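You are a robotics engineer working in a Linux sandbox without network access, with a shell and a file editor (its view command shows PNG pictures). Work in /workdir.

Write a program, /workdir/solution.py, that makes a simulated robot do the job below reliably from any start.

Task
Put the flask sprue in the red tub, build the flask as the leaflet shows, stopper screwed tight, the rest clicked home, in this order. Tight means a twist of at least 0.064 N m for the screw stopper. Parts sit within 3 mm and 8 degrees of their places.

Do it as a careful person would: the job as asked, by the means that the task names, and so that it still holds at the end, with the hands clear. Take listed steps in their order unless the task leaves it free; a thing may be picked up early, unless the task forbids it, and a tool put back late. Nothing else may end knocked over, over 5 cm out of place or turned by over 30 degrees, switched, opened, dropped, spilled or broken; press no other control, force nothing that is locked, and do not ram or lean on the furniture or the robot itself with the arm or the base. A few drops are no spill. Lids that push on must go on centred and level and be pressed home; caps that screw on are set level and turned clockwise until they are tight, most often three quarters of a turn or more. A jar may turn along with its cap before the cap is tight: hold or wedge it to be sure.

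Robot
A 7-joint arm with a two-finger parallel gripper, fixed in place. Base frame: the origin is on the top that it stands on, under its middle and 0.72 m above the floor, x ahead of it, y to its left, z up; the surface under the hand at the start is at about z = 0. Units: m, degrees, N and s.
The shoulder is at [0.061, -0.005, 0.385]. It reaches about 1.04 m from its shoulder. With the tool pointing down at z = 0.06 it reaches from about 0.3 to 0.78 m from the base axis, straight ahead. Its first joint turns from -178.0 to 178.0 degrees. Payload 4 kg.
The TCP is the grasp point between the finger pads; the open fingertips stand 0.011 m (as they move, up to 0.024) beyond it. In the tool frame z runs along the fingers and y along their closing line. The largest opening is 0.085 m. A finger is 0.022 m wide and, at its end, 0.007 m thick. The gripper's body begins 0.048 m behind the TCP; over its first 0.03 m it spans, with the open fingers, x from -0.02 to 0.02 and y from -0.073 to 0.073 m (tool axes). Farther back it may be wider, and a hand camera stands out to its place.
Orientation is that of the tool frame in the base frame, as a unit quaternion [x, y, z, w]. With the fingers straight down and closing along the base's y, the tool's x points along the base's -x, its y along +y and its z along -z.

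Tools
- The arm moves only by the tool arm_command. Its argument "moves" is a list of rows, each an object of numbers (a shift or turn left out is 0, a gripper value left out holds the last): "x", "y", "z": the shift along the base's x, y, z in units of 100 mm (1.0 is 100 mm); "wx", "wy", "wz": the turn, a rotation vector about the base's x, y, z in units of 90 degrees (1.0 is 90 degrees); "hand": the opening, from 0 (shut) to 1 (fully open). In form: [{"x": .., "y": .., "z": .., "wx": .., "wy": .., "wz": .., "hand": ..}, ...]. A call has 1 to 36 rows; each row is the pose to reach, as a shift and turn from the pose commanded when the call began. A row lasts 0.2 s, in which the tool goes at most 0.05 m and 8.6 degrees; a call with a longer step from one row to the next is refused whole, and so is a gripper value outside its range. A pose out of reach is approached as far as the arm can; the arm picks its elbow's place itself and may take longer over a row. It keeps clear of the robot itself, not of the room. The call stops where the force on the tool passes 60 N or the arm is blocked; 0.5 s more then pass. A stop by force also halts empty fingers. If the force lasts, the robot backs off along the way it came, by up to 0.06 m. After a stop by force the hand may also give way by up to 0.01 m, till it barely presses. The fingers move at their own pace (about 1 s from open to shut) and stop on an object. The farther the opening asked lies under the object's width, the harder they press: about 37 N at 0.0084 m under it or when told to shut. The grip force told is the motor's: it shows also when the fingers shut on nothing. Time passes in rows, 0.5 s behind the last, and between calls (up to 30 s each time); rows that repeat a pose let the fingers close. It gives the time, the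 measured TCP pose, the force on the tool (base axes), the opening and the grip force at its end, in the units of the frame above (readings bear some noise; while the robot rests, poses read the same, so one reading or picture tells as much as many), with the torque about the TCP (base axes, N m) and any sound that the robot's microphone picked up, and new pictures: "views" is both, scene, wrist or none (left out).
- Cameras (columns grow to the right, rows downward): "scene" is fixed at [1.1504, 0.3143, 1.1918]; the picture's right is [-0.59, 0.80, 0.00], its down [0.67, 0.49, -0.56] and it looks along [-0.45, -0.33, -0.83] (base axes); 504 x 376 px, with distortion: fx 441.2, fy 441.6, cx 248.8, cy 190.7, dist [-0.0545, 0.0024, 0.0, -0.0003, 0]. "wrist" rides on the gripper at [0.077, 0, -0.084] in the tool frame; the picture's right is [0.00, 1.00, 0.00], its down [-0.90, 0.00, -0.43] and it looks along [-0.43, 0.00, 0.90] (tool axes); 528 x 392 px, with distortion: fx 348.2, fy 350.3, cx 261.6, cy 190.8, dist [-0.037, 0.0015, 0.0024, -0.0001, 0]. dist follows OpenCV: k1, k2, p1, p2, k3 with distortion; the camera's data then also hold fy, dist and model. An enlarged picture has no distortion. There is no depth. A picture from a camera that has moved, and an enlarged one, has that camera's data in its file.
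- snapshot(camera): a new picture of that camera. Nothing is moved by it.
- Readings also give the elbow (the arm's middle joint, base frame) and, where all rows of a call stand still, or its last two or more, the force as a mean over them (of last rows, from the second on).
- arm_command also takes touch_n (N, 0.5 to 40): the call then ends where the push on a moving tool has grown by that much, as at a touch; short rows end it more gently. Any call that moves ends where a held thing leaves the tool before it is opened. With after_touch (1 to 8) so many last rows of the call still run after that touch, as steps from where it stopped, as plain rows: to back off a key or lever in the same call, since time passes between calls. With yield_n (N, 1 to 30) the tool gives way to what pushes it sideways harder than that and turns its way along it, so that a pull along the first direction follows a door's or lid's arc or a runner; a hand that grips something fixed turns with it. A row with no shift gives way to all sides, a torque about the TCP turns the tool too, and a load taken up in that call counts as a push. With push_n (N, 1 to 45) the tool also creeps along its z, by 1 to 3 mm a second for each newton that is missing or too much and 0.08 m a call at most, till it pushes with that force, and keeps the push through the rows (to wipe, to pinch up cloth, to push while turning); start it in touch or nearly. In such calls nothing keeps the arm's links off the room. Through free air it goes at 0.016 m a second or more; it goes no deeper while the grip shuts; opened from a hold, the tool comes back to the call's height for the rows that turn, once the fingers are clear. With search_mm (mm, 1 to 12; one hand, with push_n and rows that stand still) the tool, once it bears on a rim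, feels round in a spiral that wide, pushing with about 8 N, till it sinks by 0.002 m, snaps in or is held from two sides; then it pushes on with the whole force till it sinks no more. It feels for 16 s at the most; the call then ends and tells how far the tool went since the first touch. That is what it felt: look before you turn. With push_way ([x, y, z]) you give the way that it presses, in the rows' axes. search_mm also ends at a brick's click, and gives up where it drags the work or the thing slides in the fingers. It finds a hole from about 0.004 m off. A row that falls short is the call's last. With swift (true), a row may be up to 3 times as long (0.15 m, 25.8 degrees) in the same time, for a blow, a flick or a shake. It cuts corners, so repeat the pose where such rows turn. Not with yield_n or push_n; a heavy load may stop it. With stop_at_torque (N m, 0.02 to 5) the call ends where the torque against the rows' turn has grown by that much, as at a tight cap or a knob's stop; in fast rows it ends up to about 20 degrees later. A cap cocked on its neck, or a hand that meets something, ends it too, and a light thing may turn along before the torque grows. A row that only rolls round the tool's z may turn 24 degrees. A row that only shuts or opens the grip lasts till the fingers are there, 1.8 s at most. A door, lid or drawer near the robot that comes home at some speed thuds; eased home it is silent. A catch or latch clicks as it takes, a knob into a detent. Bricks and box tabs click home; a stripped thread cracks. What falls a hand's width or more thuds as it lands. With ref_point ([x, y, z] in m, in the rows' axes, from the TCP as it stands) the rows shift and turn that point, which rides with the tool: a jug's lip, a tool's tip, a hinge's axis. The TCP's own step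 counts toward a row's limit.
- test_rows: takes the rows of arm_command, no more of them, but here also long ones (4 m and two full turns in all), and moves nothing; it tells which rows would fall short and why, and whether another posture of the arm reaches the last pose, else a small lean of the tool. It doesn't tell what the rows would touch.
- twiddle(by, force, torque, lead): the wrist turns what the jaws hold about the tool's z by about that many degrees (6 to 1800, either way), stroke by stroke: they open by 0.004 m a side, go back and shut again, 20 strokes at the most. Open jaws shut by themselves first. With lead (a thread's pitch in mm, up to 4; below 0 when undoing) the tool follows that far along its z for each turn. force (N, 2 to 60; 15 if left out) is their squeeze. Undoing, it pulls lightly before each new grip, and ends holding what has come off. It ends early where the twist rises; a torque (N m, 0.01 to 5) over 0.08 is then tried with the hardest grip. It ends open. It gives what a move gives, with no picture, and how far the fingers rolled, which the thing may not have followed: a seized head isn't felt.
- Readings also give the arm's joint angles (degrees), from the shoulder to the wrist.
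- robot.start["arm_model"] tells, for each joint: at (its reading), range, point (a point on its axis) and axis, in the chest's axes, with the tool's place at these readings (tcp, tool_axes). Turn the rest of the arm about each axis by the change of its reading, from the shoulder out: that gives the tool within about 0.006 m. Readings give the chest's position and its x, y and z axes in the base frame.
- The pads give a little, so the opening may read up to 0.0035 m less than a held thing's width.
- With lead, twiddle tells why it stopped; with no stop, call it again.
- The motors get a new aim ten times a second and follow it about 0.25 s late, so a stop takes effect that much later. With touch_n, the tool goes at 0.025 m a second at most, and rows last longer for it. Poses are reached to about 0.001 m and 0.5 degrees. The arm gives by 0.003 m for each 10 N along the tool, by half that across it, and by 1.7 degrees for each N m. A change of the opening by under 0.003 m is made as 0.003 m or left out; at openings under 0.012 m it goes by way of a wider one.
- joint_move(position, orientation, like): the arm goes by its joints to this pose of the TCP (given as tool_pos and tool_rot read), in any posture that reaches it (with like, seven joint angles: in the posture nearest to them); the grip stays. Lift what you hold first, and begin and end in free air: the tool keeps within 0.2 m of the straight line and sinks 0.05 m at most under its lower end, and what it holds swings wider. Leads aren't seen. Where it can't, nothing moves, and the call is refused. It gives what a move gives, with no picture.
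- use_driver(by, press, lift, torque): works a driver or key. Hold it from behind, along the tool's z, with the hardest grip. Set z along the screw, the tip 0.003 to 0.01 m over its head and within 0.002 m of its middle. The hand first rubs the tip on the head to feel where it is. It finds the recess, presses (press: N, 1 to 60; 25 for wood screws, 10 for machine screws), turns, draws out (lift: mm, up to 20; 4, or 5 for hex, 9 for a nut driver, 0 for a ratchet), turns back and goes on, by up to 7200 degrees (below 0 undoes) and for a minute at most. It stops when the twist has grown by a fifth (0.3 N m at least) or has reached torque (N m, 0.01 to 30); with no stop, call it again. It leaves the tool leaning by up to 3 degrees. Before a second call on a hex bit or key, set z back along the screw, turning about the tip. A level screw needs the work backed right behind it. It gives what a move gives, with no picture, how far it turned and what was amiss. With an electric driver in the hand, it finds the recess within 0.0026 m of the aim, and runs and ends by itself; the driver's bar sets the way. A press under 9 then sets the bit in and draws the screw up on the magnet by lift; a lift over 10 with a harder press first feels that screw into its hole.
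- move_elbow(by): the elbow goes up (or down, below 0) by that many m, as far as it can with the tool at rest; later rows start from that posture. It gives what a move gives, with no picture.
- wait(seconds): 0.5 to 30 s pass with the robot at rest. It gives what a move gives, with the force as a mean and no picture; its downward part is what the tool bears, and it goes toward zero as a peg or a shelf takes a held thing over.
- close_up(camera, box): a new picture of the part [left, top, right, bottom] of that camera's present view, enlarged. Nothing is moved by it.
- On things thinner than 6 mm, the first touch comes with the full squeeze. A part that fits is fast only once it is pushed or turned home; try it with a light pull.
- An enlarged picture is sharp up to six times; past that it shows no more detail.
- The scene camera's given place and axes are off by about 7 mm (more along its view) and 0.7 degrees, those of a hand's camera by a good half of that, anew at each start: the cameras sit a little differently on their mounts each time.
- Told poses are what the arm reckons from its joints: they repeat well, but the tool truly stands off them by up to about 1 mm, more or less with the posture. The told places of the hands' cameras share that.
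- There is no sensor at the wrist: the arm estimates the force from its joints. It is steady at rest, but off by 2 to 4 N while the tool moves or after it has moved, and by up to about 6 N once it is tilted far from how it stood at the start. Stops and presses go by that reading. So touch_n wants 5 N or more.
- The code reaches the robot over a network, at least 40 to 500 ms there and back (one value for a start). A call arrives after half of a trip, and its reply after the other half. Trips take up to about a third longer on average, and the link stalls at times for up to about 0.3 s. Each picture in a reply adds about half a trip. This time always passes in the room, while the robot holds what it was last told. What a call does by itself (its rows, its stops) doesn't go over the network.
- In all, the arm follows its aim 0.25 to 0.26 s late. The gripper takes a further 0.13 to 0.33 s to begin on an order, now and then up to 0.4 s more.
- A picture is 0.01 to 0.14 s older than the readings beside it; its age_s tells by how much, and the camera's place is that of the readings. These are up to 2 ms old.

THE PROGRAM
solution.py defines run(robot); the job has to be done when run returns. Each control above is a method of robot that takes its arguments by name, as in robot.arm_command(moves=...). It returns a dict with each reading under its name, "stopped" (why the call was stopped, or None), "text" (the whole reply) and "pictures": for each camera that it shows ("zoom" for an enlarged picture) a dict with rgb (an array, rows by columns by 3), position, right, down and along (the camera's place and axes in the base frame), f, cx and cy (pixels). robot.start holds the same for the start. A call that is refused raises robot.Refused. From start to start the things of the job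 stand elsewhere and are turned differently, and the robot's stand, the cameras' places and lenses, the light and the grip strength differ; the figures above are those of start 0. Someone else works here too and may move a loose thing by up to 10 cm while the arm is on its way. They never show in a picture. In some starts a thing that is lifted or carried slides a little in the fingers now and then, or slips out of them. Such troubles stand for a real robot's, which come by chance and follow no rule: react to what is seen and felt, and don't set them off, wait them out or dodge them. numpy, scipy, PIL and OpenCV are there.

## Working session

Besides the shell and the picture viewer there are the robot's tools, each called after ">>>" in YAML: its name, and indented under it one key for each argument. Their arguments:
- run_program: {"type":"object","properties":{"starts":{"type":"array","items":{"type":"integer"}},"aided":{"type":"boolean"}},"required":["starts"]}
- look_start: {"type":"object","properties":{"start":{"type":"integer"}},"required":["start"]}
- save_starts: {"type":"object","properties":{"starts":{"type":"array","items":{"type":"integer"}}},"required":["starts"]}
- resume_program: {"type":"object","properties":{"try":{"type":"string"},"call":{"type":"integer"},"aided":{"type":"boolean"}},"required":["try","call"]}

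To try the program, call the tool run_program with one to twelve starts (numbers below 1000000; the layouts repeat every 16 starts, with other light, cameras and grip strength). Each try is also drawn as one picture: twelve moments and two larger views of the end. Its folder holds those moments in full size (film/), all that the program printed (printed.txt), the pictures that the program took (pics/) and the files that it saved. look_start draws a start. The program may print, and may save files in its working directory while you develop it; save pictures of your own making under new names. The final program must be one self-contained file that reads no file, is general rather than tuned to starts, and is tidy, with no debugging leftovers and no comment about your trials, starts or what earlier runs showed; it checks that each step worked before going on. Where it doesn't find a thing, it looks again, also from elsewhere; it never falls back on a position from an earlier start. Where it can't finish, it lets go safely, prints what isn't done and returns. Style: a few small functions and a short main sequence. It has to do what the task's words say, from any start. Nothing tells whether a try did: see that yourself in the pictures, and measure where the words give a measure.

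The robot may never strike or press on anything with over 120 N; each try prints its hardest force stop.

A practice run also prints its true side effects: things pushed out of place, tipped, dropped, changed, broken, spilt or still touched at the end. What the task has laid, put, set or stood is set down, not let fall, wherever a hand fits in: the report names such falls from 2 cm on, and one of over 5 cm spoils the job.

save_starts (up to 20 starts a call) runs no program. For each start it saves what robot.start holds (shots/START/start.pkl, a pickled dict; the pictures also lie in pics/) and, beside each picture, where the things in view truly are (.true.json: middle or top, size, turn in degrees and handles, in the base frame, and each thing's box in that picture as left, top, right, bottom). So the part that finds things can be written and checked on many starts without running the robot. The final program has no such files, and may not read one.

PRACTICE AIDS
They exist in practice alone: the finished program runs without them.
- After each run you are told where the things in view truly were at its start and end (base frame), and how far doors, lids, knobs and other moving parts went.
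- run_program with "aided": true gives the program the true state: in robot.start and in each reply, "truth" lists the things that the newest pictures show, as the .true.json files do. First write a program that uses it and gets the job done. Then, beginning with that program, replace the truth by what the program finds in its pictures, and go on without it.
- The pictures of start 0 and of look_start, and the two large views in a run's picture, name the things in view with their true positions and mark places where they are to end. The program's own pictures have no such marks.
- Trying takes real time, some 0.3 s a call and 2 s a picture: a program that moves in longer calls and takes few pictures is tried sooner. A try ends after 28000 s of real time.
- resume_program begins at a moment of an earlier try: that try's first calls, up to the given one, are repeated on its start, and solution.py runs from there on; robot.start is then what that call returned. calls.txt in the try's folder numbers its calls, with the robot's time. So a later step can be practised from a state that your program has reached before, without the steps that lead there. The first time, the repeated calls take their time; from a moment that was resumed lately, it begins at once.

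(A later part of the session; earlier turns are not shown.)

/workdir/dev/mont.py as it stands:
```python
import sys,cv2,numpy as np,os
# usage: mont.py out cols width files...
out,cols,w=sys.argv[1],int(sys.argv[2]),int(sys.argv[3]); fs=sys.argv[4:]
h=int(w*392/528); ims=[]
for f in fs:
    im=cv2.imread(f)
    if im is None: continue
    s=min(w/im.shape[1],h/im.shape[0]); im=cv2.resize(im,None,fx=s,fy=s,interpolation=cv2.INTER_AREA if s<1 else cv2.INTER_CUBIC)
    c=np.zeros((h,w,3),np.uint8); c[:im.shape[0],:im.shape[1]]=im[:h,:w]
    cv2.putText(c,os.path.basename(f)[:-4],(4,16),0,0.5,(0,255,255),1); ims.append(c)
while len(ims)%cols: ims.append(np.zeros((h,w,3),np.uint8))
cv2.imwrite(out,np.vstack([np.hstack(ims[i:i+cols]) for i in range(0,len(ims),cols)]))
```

```bash
cd /workdir; ls -la . dev src runs; cat dev/exp_lib.py
```

```text
Profiles mm (r,z): foot base r49 z0-8, wall 41.4-43.2 top20, floor~5, inner ring 21.8-24.2 top14.2 | cushion r20.5 chamf 19@20 dish 13@20,12@17 | liner r39, shoulder flat r27.2@155.3, neck r19 top169 inner 14.8/16.2
 collar 27/19.4 h10 | strainer flange 19.1 z30-36,18.2@37, inner13, body14.4 | spring 6.6/4.2 h20 | inner cup 25, 23.2@30 | gasket 22/16.4 h8 | stopper r21 z11-25 recess 12.4/11.4 floor20 hole7
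 button 11, 10@16 | cup 34.6 z0-22, 28.8@50, 27.1@52.  Fixture bolts at +-53.2mm (bright hex tops z~8) -> hand-eye calibration targets (need lateral offsets too).
close_up returns no readings. Real time ~0.25 s per sim s + 2 s/picture. Elbow wanders when rolling the tool in rows; joint_move(like) resets.
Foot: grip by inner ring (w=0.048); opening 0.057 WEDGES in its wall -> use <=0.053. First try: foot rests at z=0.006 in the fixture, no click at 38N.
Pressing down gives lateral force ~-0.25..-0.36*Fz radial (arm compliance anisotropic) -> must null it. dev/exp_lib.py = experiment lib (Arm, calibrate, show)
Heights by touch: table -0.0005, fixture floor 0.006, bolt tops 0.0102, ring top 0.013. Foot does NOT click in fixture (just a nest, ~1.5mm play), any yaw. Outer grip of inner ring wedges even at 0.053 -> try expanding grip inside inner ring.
.:
total 52
drwxr-xr-x  9 agent agent 4096 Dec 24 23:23 .
drwxr-xr-x 22 root  root  4096 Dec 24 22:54 ..
drwxr-xr-x  2 agent agent 4096 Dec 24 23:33 dev
drwxr-xr-x  2 agent agent 4096 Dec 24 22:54 pics
drwxr-xr-x 15 agent agent 4096 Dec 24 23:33 runs
drwxr-xr-x 18 agent agent 4096 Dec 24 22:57 shots
-rw-r--r--  1 agent agent 9203 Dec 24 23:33 solution.py
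drwxr-xr-x  2 agent agent 4096 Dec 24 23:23 src
drwxr-xr-x  3 agent agent 4096 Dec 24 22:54 start0
drwxr-xr-x  2 agent agent 4096 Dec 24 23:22 tmp

dev:
total 32
drwxr-xr-x 2 agent agent 4096 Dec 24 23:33 .
drwxr-xr-x 9 agent agent 4096 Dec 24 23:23 ..
-rw-r--r-- 1 agent agent 2922 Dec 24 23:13 base0.py
-rw-r--r-- 1 agent agent 2146 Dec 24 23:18 cal0.py
-rw-r--r-- 1 agent agent 7706 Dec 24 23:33 exp_lib.py
-rw-r--r-- 1 agent agent  668 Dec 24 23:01 mont.py
-rw-r--r-- 1 agent agent 2244 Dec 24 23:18 prof.py

runs:
total 60
drwxr-xr-x 15 agent agent 4096 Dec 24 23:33 .
drwxr-xr-x  9 agent agent 4096 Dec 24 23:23 ..
drwxr-xr-x  4 agent agent 4096 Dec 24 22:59 002_start0
drwxr-xr-x  4 agent agent 4096 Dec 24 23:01 003_start0
drwxr-xr-x  4 agent agent 4096 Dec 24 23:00 003_start3
drwxr-xr-x  4 agent agent 4096 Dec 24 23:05 004_start3
drwxr-xr-x  4 agent agent 4096 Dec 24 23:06 005_start3
drwxr-xr-x  4 agent agent 4096 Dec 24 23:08 006_start3
drwxr-xr-x  4 agent agent 4096 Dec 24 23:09 007_start3
drwxr-xr-x  4 agent agent 4096 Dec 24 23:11 008_start3
drwxr-xr-x  4 agent agent 4096 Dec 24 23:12 009_start0
drwxr-xr-x  4 agent agent 4096 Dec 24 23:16 010_start0
drwxr-xr-x  4 agent agent 4096 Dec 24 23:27 011_start13
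drwxr-xr-x  4 agent agent 4096 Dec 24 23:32 012_start13
drwxr-xr-x  4 agent agent 4096 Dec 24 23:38 013_start13

src:
total 12
drwxr-xr-x 2 agent agent 4096 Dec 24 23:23 .
drwxr-xr-x 9 agent agent 4096 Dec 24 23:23 ..
-rw-r--r-- 1 agent agent 2450 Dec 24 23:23 10_geom.py
import itertools, pickle
import cv2
import numpy as np
from scipy.optimize import least_squares
from scipy.spatial.transform import Rotation
# ---------------------------------------------------------------- geometry

UP = np.array([0.0, 0.0, 1.0])
SHOULDER = np.array([0.06, 0.0, 0.385])
UPPER_ARM, FOREARM, HAND = 0.4208, 0.3143, 0.3095
CAMERA_AT = np.array([0.077, 0.0, -0.0845])
CAMERA_AXES = np.array([[0.0, -0.903, -0.43], [1.0, 0.0, 0.0], [0.0, -0.43, 0.903]])


def turn(axis, degrees):
    axis = np.asarray(axis, float)
    return Rotation.from_rotvec(axis / np.linalg.norm(axis) * np.radians(degrees)).as_matrix()


def heading(degrees):
    return np.array([np.cos(np.radians(degrees)), np.sin(np.radians(degrees)), 0.0])


def bearing(vector):
    return np.degrees(np.arctan2(vector[1], vector[0]))


def wrap(degrees):
    return (degrees + 180.0) % 360.0 - 180.0


def attitude(yaw, lean=0.0):
    """Tool axes with a level closing line, the camera towards yaw and the fingers leaning that way."""
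    out, s, c = heading(yaw), np.sin(np.radians(lean)), np.cos(np.radians(lean))
    return np.column_stack([c * out + s * UP, [out[1], -out[0], 0.0], s * out - c * UP])


def yaw_and_lean(axes):
    yaw = bearing(axes[:, 1]) + 90.0
    return yaw, np.degrees(np.arctan2(axes[:, 2] @ heading(yaw), -axes[2, 2]))


def fingertip(opening):
    """How far the fingertips stand beyond the TCP at this opening."""
    return np.sqrt(0.0575 ** 2 - (opening / 2 - 0.0057) ** 2) - 0.0328


def posture(position, axes):
    """Joint angles, elbow and wrist for this tool pose with the elbow up, or None out of reach."""
    wrist = position - HAND * axes[:, 2]
    arm = wrist - SHOULDER
    span = np.linalg.norm(arm)
    if not 0.262 < span < 0.7325:
        return None
    bend = np.arccos((span ** 2 - UPPER_ARM ** 2 - FOREARM ** 2) / (2 * UPPER_ARM * FOREARM))
    lift = np.arccos(arm[2] / span) - np.arctan2(FOREARM * np.sin(bend), UPPER_ARM + FOREARM * np.cos(bend))
    swing = bearing(arm)
    local = attitude(swing, 180.0 - np.degrees(lift + bend)).T @ axes
    side = -1.0 if local[0, 2] > 0 else 1.0
    roll = np.degrees(np.arctan2(side * local[1, 2], -side * local[0, 2]))
    pitch = side * np.degrees(np.arccos(np.clip(local[2, 2], -1.0, 1.0)))
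    spin = np.degrees(np.arctan2(side * local[2, 1], side * local[2, 0]))
    if abs(pitch) > 112.0 or abs(spin) > 160.0:
        return None
    elbow = SHOULDER + UPPER_ARM * (np.sin(lift) * heading(swing) + np.cos(lift) * UP)
    return [swing, np.degrees(lift), 0.0, np.degrees(bend), roll, pitch, spin], elbow, wrist

class View:
    def __init__(s, pic, fix=np.zeros(6)):
        s.pic=pic; s.rgb=pic['rgb']
        u,_,vt=np.linalg.svd(np.column_stack([pic['right'],pic['down'],pic['along']])); s.C0=u@vt; s.set(fix)
    def set(s,fix):
        s.o=s.pic['position']+s.C0@fix[:3]; s.C=s.C0@Rotation.from_rotvec(fix[3:]).as_matrix(); return s
    def project(s,X):
        q=(np.asarray(X)-s.o)@s.C; return q[...,:2]/q[...,2:]*s.pic['f']+[s.pic['cx'],s.pic['cy']]
    def on_plane(s,uv,z):
        n=(np.asarray(uv)-[s.pic['cx'],s.pic['cy']])/s.pic['f']; d=n@s.C[:,:2].T+s.C[:,2]
        return s.o+d*((z-s.o[2])/d[...,2:])
class Arm:
    def __init__(s,robot):
        s.robot=robot; s.take(robot.start); s.fix=np.zeros(6); s.n=0
    def take(s,r):
        s.last=r; s.p=np.array(r['tool_pos']); s.R=Rotation.from_quat(r['tool_rot']).as_matrix(); s.force=np.array(r['wrist_force']); s.width=r['grip_width']; return r
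    def by(s,d=(0,0,0),rv=(0,0,0),hand=None,step=0.04,turn=8,hold=0,**kw):
        d=np.asarray(d,float); rv=np.asarray(rv,float)
        n=max(1,int(np.ceil(max(np.linalg.norm(d)/step,np.linalg.norm(rv)/turn)))); n=min(n,36-hold)
        rows=[]
        for i in list(range(1,n+1))+[n]*hold:
            row=dict(zip(('x','y','z','wx','wy','wz'),map(float,np.r_[d*10,rv/90]*i/n)))
            if hand is not None: row['hand']=float(np.clip(hand/0.085,0,1))
            rows.append(row)
        return s.take(s.robot.arm_command(moves=rows,**kw))
    def go(s,p=None,R=None,**kw):
        d=np.zeros(3) if p is None else np.asarray(p)-s.p
        rv=np.zeros(3) if R is None else Rotation.from_matrix(R@s.R.T).as_rotvec(degrees=True)
        return s.by(d,rv,**kw)
    def jump(s,p,R):
        p=np.asarray(p,float)
        return s.take(s.robot.joint_move(position=p.tolist(),orientation=Rotation.from_matrix(R).as_quat().tolist(),like=[float(v) for v in posture(p,R)[0]]))
    def zoom(s,pt,size,name=None):
        q=(s.R@CAMERA_AXES).T@(np.asarray(pt)-s.p-s.R@CAMERA_AT)
        u,v=262+349*q[0]/q[2],191+349*q[1]/q[2]; h=max(33,349*size/2/q[2])
        box=[max(0,int(u-h*4/3)),max(0,int(v-h)),min(528,int(u+h*4/3)),min(392,int(v+h))]
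        pic=s.robot.close_up(camera='wrist',box=box)['pictures']['zoom']; pic['tool']=(s.p,s.R,s.width); pic['fix']=s.fix
        if name: cv2.imwrite(name+'.png',pic['rgb'][:,:,::-1]); pickle.dump(pic,open(name+'.pkl','wb'))
        return View(pic,s.fix)
def bolts(x,y,yaw):
    return np.array([[x,y,0.0102]+0.0532*np.sqrt(2)*heading(yaw+45+90*k) for k in range(4)])
def bolt_spots(v):
    g=cv2.GaussianBlur(v.rgb.astype(np.float32).min(2),(0,0),0.7); px=v.pic['f']/v.o[2]
    k=int(0.016*px)|1; top=cv2.dilate(g,np.ones((k,k))); bg=cv2.morphologyEx(g,cv2.MORPH_OPEN,np.ones((k,k)))
    n,l,st,ce=cv2.connectedComponentsWithStats(((g>(top+bg)/2)&(top>1.5*bg+10)).astype(np.uint8))
    return np.array([ce[i] for i in range(1,n) if 25e-6<st[i,4]/px**2<130e-6 and max(st[i,2:4])<1.5*min(st[i,2:4]) and st[i,4]>0.55*st[i,2]*st[i,3]])
def calibrate(a,c,yaw=0):
    az=bearing(c-SHOULDER); vs=[]
    for off,z,t in (([0,0.07],0.33,-90),([0,-0.07],0.33,90),([0,0],0.2,90),([0,0],0.2,0),([0,0],0.2,-90)):
        p=np.r_[c[:2]+off,z]
        if len(vs)<2: a.jump(p,attitude(az+t))
        else: a.go(p,attitude(az+t))
        vs.append(a.zoom(c,0.19,'cal%d'%len(vs)))
    obs=[]
    for v in vs:
        sp=bolt_spots(v); X=v.on_plane(sp,0.0102)
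        for k,b in enumerate(bolts(c[0],c[1],yaw)):
            d=np.linalg.norm(X-b,axis=1)
            if d.min()<0.025: obs.append((v,k,sp[d.argmin()]))
    def res(x):
        B=bolts(*x[:3]); return np.r_[np.concatenate([v.set(x[3:]).project(B[k])-uv for v,k,uv in obs]),x[3:6]/0.004*0.3,x[6:]/0.007*0.3]
    s=least_squares(res,np.r_[c[:2],yaw,np.zeros(6)],x_scale=[1e-3,1e-3,.1]+[1e-3]*6,loss='soft_l1')
    a.fix=s.x[3:]; print('cal',len(obs),np.round(s.x[:3],4),np.round(a.fix*1e3,2),np.std(s.fun).round(2)); return np.r_[s.x[:2],0],s.x[2]
def show(tag,r,*names):
    T={t['name']:t for t in r.get('truth',[])}
    snd=[l[:150] for l in r['text'].split('\n') if not l.startswith(('t:','tool_','wrist_f','torque','grip_w','finger_f','joint a','elbow','chest','joints allow','mean f'))]
    print(tag,r['tool_pos'],'F',r['wrist_force'],'w',r['grip_width'],snd or '',*[(T[n]['centre'],T[n]['yaw'],T[n]['tilt']) for n in names if n in T])
def truth(r): return {t['name']:t for t in r['truth']}
def touch(a,p,R,hand=0.0):
    a.go(np.array(p)+[0,0,0.012+fingertip(hand)],R,hand=hand,hold=3); a.by([0,0,-0.02],step=0.002,touch_n=6); a.by([0,0,-0.002],step=0.001); z=a.p[2]; f=a.force[2]; a.by([0,0,0.04]); return round(z-fingertip(hand),4),f
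def press(a,upto,names=(),dz=0.002,nmax=20,views='none'):
    f0=a.force.copy(); out=heading(bearing(a.p-SHOULDER)); a.f0=f0; a.lat=np.zeros(3)
    for i in range(nmax):
        f=a.force-f0; lat=(np.array([f[0],f[1],0])*0.00012-out*dz*0.3) if f[2]>3 else np.zeros(3); a.lat+=lat
        r=a.by(lat-[0,0,dz],step=0.001,views=views); show(' press',r,*names)
        if a.force[2]-f0[2]>upto: break
def unload(a): a.by(np.array([0,0,max(0,a.force[2]-a.f0[2])*0.00055])-a.lat,step=0.002)
```

```bash
cd /workdir; cat src/10_geom.py; cat solution.py | tail -80; ls start0 start0/pics shots/0 shots/0/pics
```

```text
# ---------------------------------------------------------------- geometry

UP = np.array([0.0, 0.0, 1.0])
SHOULDER = np.array([0.06, 0.0, 0.385])
UPPER_ARM, FOREARM, HAND = 0.4208, 0.3143, 0.3095
CAMERA_AT = np.array([0.077, 0.0, -0.0845])
CAMERA_AXES = np.array([[0.0, -0.903, -0.43], [1.0, 0.0, 0.0], [0.0, -0.43, 0.903]])


def turn(axis, degrees):
    axis = np.asarray(axis, float)
    return Rotation.from_rotvec(axis / np.linalg.norm(axis) * np.radians(degrees)).as_matrix()


def heading(degrees):
    return np.array([np.cos(np.radians(degrees)), np.sin(np.radians(degrees)), 0.0])


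def bearing(vector):
    return np.degrees(np.arctan2(vector[1], vector[0]))


def wrap(degrees):
    return (degrees + 180.0) % 360.0 - 180.0


def attitude(yaw, lean=0.0):
    """Tool axes with a level closing line, the camera towards yaw and the fingers leaning that way."""
    out, s, c = heading(yaw), np.sin(np.radians(lean)), np.cos(np.radians(lean))
    return np.column_stack([c * out + s * UP, [out[1], -out[0], 0.0], s * out - c * UP])


def yaw_and_lean(axes):
    yaw = bearing(axes[:, 1]) + 90.0
    return yaw, np.degrees(np.arctan2(axes[:, 2] @ heading(yaw), -axes[2, 2]))


def fingertip(opening):
    """How far the fingertips stand beyond the TCP at this opening."""
    return np.sqrt(0.0575 ** 2 - (opening / 2 - 0.0057) ** 2) - 0.0328


def posture(position, axes):
    """Joint angles, elbow and wrist for this tool pose with the elbow up, or None out of reach."""
    wrist = position - HAND * axes[:, 2]
    arm = wrist - SHOULDER
    span = np.linalg.norm(arm)
    if not 0.262 < span < 0.7325:
        return None
    bend = np.arccos((span ** 2 - UPPER_ARM ** 2 - FOREARM ** 2) / (2 * UPPER_ARM * FOREARM))
    lift = np.arccos(arm[2] / span) - np.arctan2(FOREARM * np.sin(bend), UPPER_ARM + FOREARM * np.cos(bend))
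    swing = bearing(arm)
    local = attitude(swing, 180.0 - np.degrees(lift + bend)).T @ axes
    side = -1.0 if local[0, 2] > 0 else 1.0
    roll = np.degrees(np.arctan2(side * local[1, 2], -side * local[0, 2]))
    pitch = side * np.degrees(np.arccos(np.clip(local[2, 2], -1.0, 1.0)))
    spin = np.degrees(np.arctan2(side * local[2, 1], side * local[2, 0]))
    if abs(pitch) > 112.0 or abs(spin) > 160.0:
        return None
    elbow = SHOULDER + UPPER_ARM * (np.sin(lift) * heading(swing) + np.cos(lift) * UP)
    return [swing, np.degrees(lift), 0.0, np.degrees(bend), roll, pitch, spin], elbow, wrist
        s.robot=robot; s.take(robot.start); s.fix=np.zeros(6); s.n=0
    def take(s,r):
        s.last=r; s.p=np.array(r['tool_pos']); s.R=Rotation.from_quat(r['tool_rot']).as_matrix(); s.force=np.array(r['wrist_force']); s.width=r['grip_width']; return r
    def by(s,d=(0,0,0),rv=(0,0,0),hand=None,step=0.04,turn=8,hold=0,**kw):
        d=np.asarray(d,float); rv=np.asarray(rv,float)
        n=max(1,int(np.ceil(max(np.linalg.norm(d)/step,np.linalg.norm(rv)/turn)))); n=min(n,36-hold)
        rows=[]
        for i in list(range(1,n+1))+[n]*hold:
            row=dict(zip(('x','y','z','wx','wy','wz'),map(float,np.r_[d*10,rv/90]*i/n)))
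            if hand is not None: row['hand']=float(np.clip(hand/0.085,0,1))
            rows.append(row)
        return s.take(s.robot.arm_command(moves=rows,**kw))
    def go(s,p=None,R=None,**kw):
        d=np.zeros(3) if p is None else np.asarray(p)-s.p
        rv=np.zeros(3) if R is None else Rotation.from_matrix(R@s.R.T).as_rotvec(degrees=True)
        return s.by(d,rv,**kw)
    def jump(s,p,R):
        p=np.asarray(p,float)
        return s.take(s.robot.joint_move(position=p.tolist(),orientation=Rotation.from_matrix(R).as_quat().tolist(),like=[float(v) for v in posture(p,R)[0]]))
    def zoom(s,pt,size,name=None):
        q=(s.R@CAMERA_AXES).T@(np.asarray(pt)-s.p-s.R@CAMERA_AT)
        u,v=262+349*q[0]/q[2],191+349*q[1]/q[2]; h=max(33,349*size/2/q[2])
        box=[max(0,int(u-h*4/3)),max(0,int(v-h)),min(528,int(u+h*4/3)),min(392,int(v+h))]
        pic=s.robot.close_up(camera='wrist',box=box)['pictures']['zoom']; pic['tool']=(s.p,s.R,s.width); pic['fix']=s.fix
        if name: cv2.imwrite(name+'.png',pic['rgb'][:,:,::-1]); pickle.dump(pic,open(name+'.pkl','wb'))
        return View(pic,s.fix)
def bolts(x,y,yaw):
    return np.array([[x,y,0.0102]+0.0532*np.sqrt(2)*heading(yaw+45+90*k) for k in range(4)])
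def bolt_spots(v):
    g=cv2.GaussianBlur(v.rgb.astype(np.float32).min(2),(0,0),0.7); px=v.pic['f']/v.o[2]
    k=int(0.016*px)|1; top=cv2.dilate(g,np.ones((k,k))); bg=cv2.morphologyEx(g,cv2.MORPH_OPEN,np.ones((k,k)))
    n,l,st,ce=cv2.connectedComponentsWithStats(((g>(top+bg)/2)&(top>1.5*bg+10)).astype(np.uint8))
    return np.array([ce[i] for i in range(1,n) if 25e-6<st[i,4]/px**2<130e-6 and max(st[i,2:4])<1.5*min(st[i,2:4]) and st[i,4]>0.55*st[i,2]*st[i,3]])
def calibrate(a,c,yaw=0):
    az=bearing(c-SHOULDER); vs=[]
    for off,z,t in (([0,0.07],0.33,-90),([0,-0.07],0.33,90),([0,0],0.2,90),([0,0],0.2,0),([0,0],0.2,-90)):
        p=np.r_[c[:2]+off,z]
        if len(vs)<2: a.jump(p,attitude(az+t))
        else: a.go(p,attitude(az+t))
        vs.append(a.zoom(c,0.19,'cal%d'%len(vs)))
    obs=[]
    for v in vs:
        sp=bolt_spots(v); X=v.on_plane(sp,0.0102)
        for k,b in enumerate(bolts(c[0],c[1],yaw)):
            d=np.linalg.norm(X-b,axis=1)
            if d.min()<0.025: obs.append((v,k,sp[d.argmin()]))
    def res(x):
        B=bolts(*x[:3]); return np.r_[np.concatenate([v.set(x[3:]).project(B[k])-uv for v,k,uv in obs]),x[3:6]/0.004*0.3,x[6:]/0.007*0.3]
    s=least_squares(res,np.r_[c[:2],yaw,np.zeros(6)],x_scale=[1e-3,1e-3,.1]+[1e-3]*6,loss='soft_l1')
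    a.fix=s.x[3:]; print('cal',len(obs),np.round(s.x[:3],4),np.round(a.fix*1e3,2),np.std(s.fun).round(2)); return np.r_[s.x[:2],0],s.x[2]
def show(tag,r,*names):
    T={t['name']:t for t in r.get('truth',[])}
    snd=[l[:150] for l in r['text'].split('\n') if not l.startswith(('t:','tool_','wrist_f','torque','grip_w','finger_f','joint a','elbow','chest','joints allow','mean f'))]
    print(tag,r['tool_pos'],'F',r['wrist_force'],'w',r['grip_width'],snd or '',*[(T[n]['centre'],T[n]['yaw'],T[n]['tilt']) for n in names if n in T])
def truth(r): return {t['name']:t for t in r['truth']}
def touch(a,p,R,hand=0.0):
    a.go(np.array(p)+[0,0,0.012+fingertip(hand)],R,hand=hand,hold=3); a.by([0,0,-0.02],step=0.002,touch_n=6); a.by([0,0,-0.002],step=0.001); z=a.p[2]; f=a.force[2]; a.by([0,0,0.04]); return round(z-fingertip(hand),4),f
def press(a,upto,names=(),dz=0.002,nmax=20,views='none'):
    f0=a.force.copy(); out=heading(bearing(a.p-SHOULDER)); a.f0=f0; a.lat=np.zeros(3)
    for i in range(nmax):
        f=a.force-f0; lat=(np.array([f[0],f[1],0])*0.00012-out*dz*0.3) if f[2]>3 else np.zeros(3); a.lat+=lat
        r=a.by(lat-[0,0,dz],step=0.001,views=views); show(' press',r,*names)
        if a.force[2]-f0[2]>upto: break
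def unload(a): a.by(np.array([0,0,max(0,a.force[2]-a.f0[2])*0.00055])-a.lat,step=0.002)
def run(robot):
    a=Arm(robot)
    c=np.array([0.600,-0.1404,0]); az=bearing(c-SHOULDER); R=attitude(az)
    f=np.array([0.467,-0.024,0]); Rf=attitude(bearing(f-SHOULDER)); z=0.011+fingertip(0.041)
    a.jump([f[0],f[1],0.1],Rf); a.go([f[0],f[1],0.06],Rf,hand=0.055); a.go([f[0],f[1],z],Rf,step=0.01); show('close',a.go(hand=0)); a.by([0,0,0.06],step=0.02)
    a.go([c[0],c[1],0.1],R); a.go([c[0],c[1],z+0.022],R); show('hover',a.go([c[0],c[1],z+0.022],R,views='wrist'),'liner cushion'); a.zoom(a.p-[0,0,0.02],0.07,'cush_hover')
    press(a,22,('liner cushion',),dz=0.003,views='wrist')
    unload(a); show('unl',a.last); show('pull',a.by([0,0,0.004],step=0.001,views='wrist'),'flask foot','liner cushion'); a.by([0,0,-0.004],step=0.001)
    show('open',a.go(hand=0.047)); show('up',a.by([0,0,0.1],step=0.005,views='wrist'),'flask foot','liner cushion')
    a.by([0,0,0.2])
    s=np.array([0.4025,-0.177]); hy=165; yaw=0
    a.jump([s[0],s[1],0.33],attitude(hy-180)); a.go([s[0],s[1],0.215],attitude(hy-180),hand=0.03); show('close',a.go(hand=0))
    show('up',a.by([0,0,0.06],step=0.01,views='wrist'),'small flask shell')
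    a.go([c[0],c[1],0.275],attitude(yaw),step=0.02); a.go([c[0],c[1],0.245],attitude(yaw),step=0.01); show('hover',a.go([c[0],c[1],0.245],attitude(yaw),views='both'),'flask sprue')
    press(a,22,('flask sprue','small flask shell'),dz=0.004,views='wrist')
    unload(a); show('unl',a.last); show('pull',a.by([0,0,0.01],step=0.001,views='both'),'flask foot','flask sprue')
shots/0:
pics
start.pkl

shots/0/pics:
000_scene.json
000_scene.png
000_scene.true.json
000_wrist.json
000_wrist.png
000_wrist.true.json

start0:
pics

start0/pics:
000_scene.json
000_scene.png
000_wrist.json
000_wrist.png
```

View /workdir/start0/pics/000_scene.png

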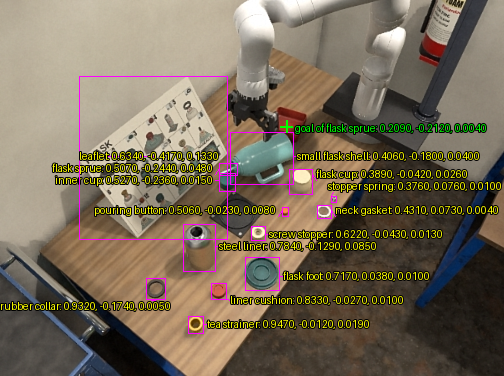

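```bash
cd /workdir; ls runs/002_start0 runs/003_start0 runs/003_start3 runs/009_start0 runs/010_start0 tmp pics; cat runs/013_start13/printed.txt | tail -60
```

```text
pics:

runs/002_start0:
calls.txt
film
film.png
leaf.pkl
leaf.png
leaf00.pkl
leaf00.png
leaf01.pkl
leaf01.png
leaf02.pkl
leaf02.png
leaf10.pkl
leaf10.png
leaf11.pkl
leaf11.png
leaf12.pkl
leaf12.png
leaf20.pkl
leaf20.png
leaf21.pkl
leaf21.png
leaf22.pkl
leaf22.png
pics
printed.txt
solution.py

runs/003_start0:
above.pkl
above.png
calls.txt
film
film.png
final.pkl
final.png
fixture.pkl
fixture.png
flask_cup.pkl
flask_cup.png
flask_foot.pkl
flask_foot.png
inner_cup.pkl
inner_cup.png
liner_cushion.pkl
liner_cushion.png
neck_gasket.pkl
neck_gasket.png
pics
pouring_button.pkl
pouring_button.png
printed.txt
red_tub.pkl
red_tub.png
rubber_collar.pkl
rubber_collar.png
s11.pkl
s11.png
screw_stopper.pkl
screw_stopper.png
small_flask_shell.pkl
small_flask_shell.png
solution.py
steel_liner.pkl
steel_liner.png
stopper_spring.pkl
stopper_spring.png
tea_strainer.pkl
tea_strainer.png

runs/003_start3:
calls.txt
film
film.png
pics
printed.txt
shell_scene.pkl
shell_scene.png
solution.py
sprue0.pkl
sprue0.png
sprue1.pkl
sprue1.png
sprue2.pkl
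sprue2.png

runs/009_start0:
calls.txt
film
film.png
pics
printed.txt
solution.py

runs/010_start0:
cal0.pkl
cal0.png
cal1.pkl
cal1.png
cal2.pkl
cal2.png
cal3.pkl
cal3.png
cal4.pkl
cal4.png
cal5.pkl
cal5.png
cal6.pkl
cal6.png
calls.txt
film
film.png
flask_cup0.pkl
flask_cup0.png
flask_cup1.pkl
flask_cup1.png
flask_foot0.pkl
flask_foot0.png
flask_foot1.pkl
flask_foot1.png
inner_cup0.pkl
inner_cup0.png
inner_cup1.pkl
inner_cup1.png
liner_cushion0.pkl
liner_cushion0.png
liner_cushion1.pkl
liner_cushion1.png
neck_gasket0.pkl
neck_gasket0.png
neck_gasket1.pkl
neck_gasket1.png
pics
pouring_button0.pkl
pouring_button0.png
pouring_button1.pkl
pouring_button1.png
printed.txt
rubber_collar0.pkl
rubber_collar0.png
rubber_collar1.pkl
rubber_collar1.png
screw_stopper0.pkl
screw_stopper0.png
screw_stopper1.pkl
screw_stopper1.png
small_flask_shell0.pkl
small_flask_shell0.png
small_flask_shell1.pkl
small_flask_shell1.png
solution.py
steel_liner0.pkl
steel_liner0.png
steel_liner1.pkl
steel_liner1.png
stopper_spring0.pkl
stopper_spring0.png
stopper_spring1.pkl
stopper_spring1.png
tea_strainer0.pkl
tea_strainer0.png
tea_strainer1.pkl
tea_strainer1.png

tmp:
a.png
b.png
c0.npy
leaf.png
m.py
scene0.png
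scene1.png
scene2.png
scene3.png
t.py
wrist0.png
wrist1.png
wrist2.png
wrist3.png
close [0.4671, -0.0236, 0.0343] F [1.3, 1.6, 1.8] w 0.0388 
hover [0.5993, -0.1409, 0.0557] F [0.6, 0.0, -0.1] w 0.0388  ([0.599, -0.141, 0.031], 83.0, 0)
 press [0.5995, -0.1409, 0.0528] F [1.5, 0.7, 1.6] w 0.0388  ([0.599, -0.141, 0.029], 83.0, 0)
 press [0.5992, -0.1409, 0.0492] F [1.9, 0.5, 1.3] w 0.0388  ([0.599, -0.141, 0.025], 83.0, 0)
 press [0.5989, -0.1407, 0.0469] F [1.4, -0.1, 1.3] w 0.0388  ([0.599, -0.141, 0.022], 83.0, 0)
 press [0.5993, -0.141, 0.0444] F [1.2, 0.3, 1.9] w 0.0388  ([0.599, -0.141, 0.02], 83.0, 0)
 press [0.5996, -0.141, 0.0443] F [-0.3, 0.6, 7.4] w 0.0388  ([0.599, -0.141, 0.02], 83.0, 0)
 press [0.6001, -0.1412, 0.044] F [-0.4, 0.5, 11.8] w 0.0388  ([0.6, -0.141, 0.02], 83.0, 0)
 press [0.6006, -0.1412, 0.044] F [-0.4, 0.4, 16.3] w 0.0388  ([0.6, -0.141, 0.02], 83.0, 0)
 press [0.6008, -0.1413, 0.0443] F [-0.5, 0.2, 20.9] w 0.0388  ([0.601, -0.141, 0.02], 83.0, 0)
 press [0.6011, -0.1413, 0.0442] F [-1.3, 0.4, 25.5] w 0.0388  ([0.601, -0.141, 0.02], 83.0, 0)
unl [0.6002, -0.1409, 0.0444] F [2.8, 0.0, 3.1] w 0.0388 
pull [0.5992, -0.1406, 0.0466] F [1.6, 0.5, -1.7] w 0.0388  ([0.599, -0.14, 0.016], 47.0, 0) ([0.599, -0.14, 0.022], 83.0, 0)
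open [0.5992, -0.1408, 0.0431] F [0.9, 0.1, 0.3] w 0.0471 
up [0.5992, -0.1406, 0.1421] F [1.1, 0.8, -0.8] w 0.0471  ([0.599, -0.14, 0.016], 47.0, 0) ([0.599, -0.141, 0.02], 83.0, 0)
close [0.4016, -0.1766, 0.2148] F [0.8, 0.1, 0.1] w 0.0084 
up [0.4021, -0.177, 0.2751] F [0.6, 0.5, -2.5] w 0.0084  ([0.387, -0.175, 0.159], 166.0, 1)
hover [0.5998, -0.1397, 0.2446] F [2.1, -0.2, -0.5] w 0.0084  ([0.601, -0.139, 0.247], -179.0, 1)
 press [0.5998, -0.1398, 0.241] F [1.8, -0.3, 0.1] w 0.0084  ([0.601, -0.139, 0.243], -179.0, 1) ([0.584, -0.141, 0.124], -179.0, 1)
 press [0.6002, -0.1407, 0.2405] F [1.9, -0.7, 5.9] w 0.0084  ([0.601, -0.14, 0.243], -179.0, 1) ([0.585, -0.142, 0.124], -179.0, 1)
 press [0.601, -0.1416, 0.2401] F [2.0, -1.5, 10.1] w 0.0084  ([0.603, -0.141, 0.242], -179.0, 0) ([0.585, -0.142, 0.124], -179.0, 0)
 press [0.6011, -0.1415, 0.2399] F [3.2, -0.7, 13.5] w 0.0084  ([0.603, -0.141, 0.242], -179.0, 0) ([0.585, -0.142, 0.123], -179.0, 0)
 press [0.6018, -0.1418, 0.2396] F [3.5, -1.6, 19.0] w 0.0084  ([0.604, -0.142, 0.242], -179.0, 0) ([0.586, -0.142, 0.123], -179.0, 0)
 press [0.603, -0.1427, 0.239] F [4.3, -3.0, 24.2] w 0.0084  ([0.605, -0.143, 0.241], -179.0, 1) ([0.586, -0.143, 0.123], -179.0, 1)
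unl [0.6017, -0.1419, 0.2398] F [1.8, -1.3, 7.1] w 0.0084 
pull [0.5996, -0.14, 0.2443] F [0.0, 0.7, -2.3] w 0.0084  ([0.6, -0.139, 0.016], 47.0, 0) ([0.601, -0.14, 0.247], -179.0, 0)
```

View /workdir/runs/002_start0/leaf.png

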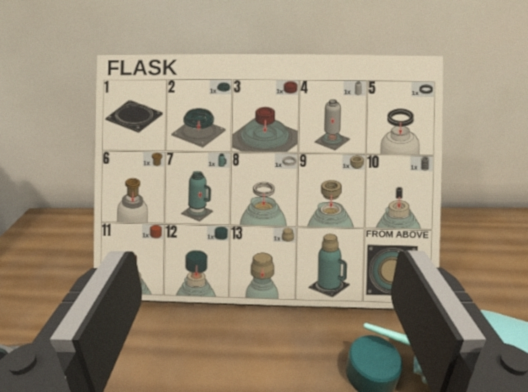

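```bash
cd /workdir; cat shots/3/pics/000_scene.true.json | head -150; python -c "
import pickle
s=pickle.load(open('shots/3/start.pkl','rb')); print(s.keys()); print(s['text'])"
```

```text
{"time_s": 0.0, "things": [{"name": "flask sprue", "centre": [0.315, 0.23, 0.216], "size": [0.043, 0.008, 0.063], "yaw": 165.0, "tilt": 0, "foot_top_z": [0.185, 0.248], "box": [328, 148, 336, 173]}, {"name": "red tub", "top": [0.122, 0.333, 0.004], "size": [0.102, 0.102], "yaw": -172.0}, {"name": "flask foot", "centre": [0.889, 0.233, 0.01], "size": [0.098, 0.098, 0.02], "yaw": -28.0, "tilt": 0, "foot_top_z": [0.0, 0.02], "box": [229, 117, 247, 134]}, {"name": "liner cushion", "centre": [0.612, 0.166, 0.01], "size": [0.041, 0.041, 0.02], "yaw": -38.0, "tilt": 0, "foot_top_z": [0.0, 0.02], "box": [286, 154, 299, 165]}, {"name": "steel liner", "centre": [0.665, 0.277, 0.085], "size": [0.078, 0.078, 0.169], "yaw": 26.0, "tilt": 0, "foot_top_z": [0.0, 0.169], "box": [243, 113, 268, 168]}, {"name": "rubber collar", "centre": [0.761, 0.139, 0.005], "size": [0.054, 0.054, 0.01], "yaw": 116.0, "tilt": 0, "foot_top_z": [0.0, 0.01], "box": [272, 132, 287, 142]}, {"name": "tea strainer", "centre": [0.752, 0.385, 0.019], "size": [0.038, 0.038, 0.037], "yaw": -53.0, "tilt": 0, "foot_top_z": [0.0, 0.037], "box": [210, 142, 222, 157]}, {"name": "stopper spring", "centre": [0.208, 0.386, 0.01], "size": [0.013, 0.013, 0.02], "yaw": 33.0, "tilt": 0, "foot_top_z": [0.0, 0.02], "box": [287, 263, 293, 274]}, {"name": "inner cup", "centre": [0.425, 0.472, 0.015], "size": [0.05, 0.05, 0.03], "yaw": 139.0, "tilt": 0, "foot_top_z": [0.0, 0.03], "box": [216, 209, 234, 230]}, {"name": "small flask shell", "centre": [0.298, 0.234, 0.098], "size": [0.132, 0.097, 0.195], "yaw": 165.0, "tilt": 0, "foot_top_z": [0.0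, 0.195], "box": [305, 160, 348, 238]}, {"name": "neck gasket", "centre": [0.2, 0.507, 0.004], "size": [0.044, 0.044, 0.008], "yaw": 56.0, "tilt": 0, "foot_top_z": [0.0, 0.008], "box": [235, 280, 254, 298]}, {"name": "screw stopper", "centre": [0.091, 0.483, 0.013], "size": [0.042, 0.042, 0.025], "yaw": 146.0, "tilt": 0, "foot_top_z": [0.0, 0.025], "box": [265, 311, 285, 331]}, {"name": "pouring button", "centre": [0.41, 0.163, 0.008], "size": [0.022, 0.022, 0.016], "yaw": -16.0, "tilt": 0, "foot_top_z": [0.0, 0.016]}, {"name": "flask cup", "centre": [0.269, 0.387, 0.026], "size": [0.069, 0.069, 0.052], "yaw": 94.0, "tilt": 0, "foot_top_z": [0.0, 0.052], "box": [264, 231, 292, 264]}, {"name": "leaflet", "centre": [0.453, 0.011, 0.133], "size": [0.42, 0.193, 0.265], "yaw": -178.0, "tilt": 0, "foot_top_z": [0.0, 0.265], "box": [299, 70, 450, 230]}]}dict_keys(['stopped', 'text', 't', 'tool_pos', 'tool_rot', 'wrist_force', 'torque', 'grip_width', 'finger_force', 'joint angles', 'elbow', 'chest position', 'chest axes', 'pictures', 'arm_model'])
t: 0.0
tool_pos: [0.4323, 0.329, 0.4001]
tool_rot: [0.001, 1.0, 0.0, 0.0]
wrist_force: [0.0, 0.0, 0.0]
torque: [0.0, 0.0, 0.0]
grip_width: 0.0851
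finger_force: 0.1
joint angles: [39.1, 26.5, -3.7, 73.0, 1.7, 80.5, 137.2]
elbow: [0.209, 0.1139, 0.7609]
chest position: [-0.0002, -0.0002, 0.3849]
chest axes: [[1.0, -0.0002, 0.0], [0.0002, 1.0, 0.0], [0.0, 0.0, 1.0]]
```

```bash
cd /workdir; python dev/mont.py tmp/a.png 3 520 runs/002_start0/leaf00.png runs/002_start0/leaf01.png runs/002_start0/leaf02.png runs/002_start0/leaf10.png runs/002_start0/leaf11.png runs/002_start0/leaf12.png runs/002_start0/leaf20.png runs/002_start0/leaf21.png runs/002_start0/leaf22.png;  python dev/mont.py tmp/b.png 2 700 runs/003_start3/sprue0.png runs/003_start3/sprue1.png runs/003_start3/sprue2.png runs/003_start0/small_flask_shell.png
```

```text
(no output)
```

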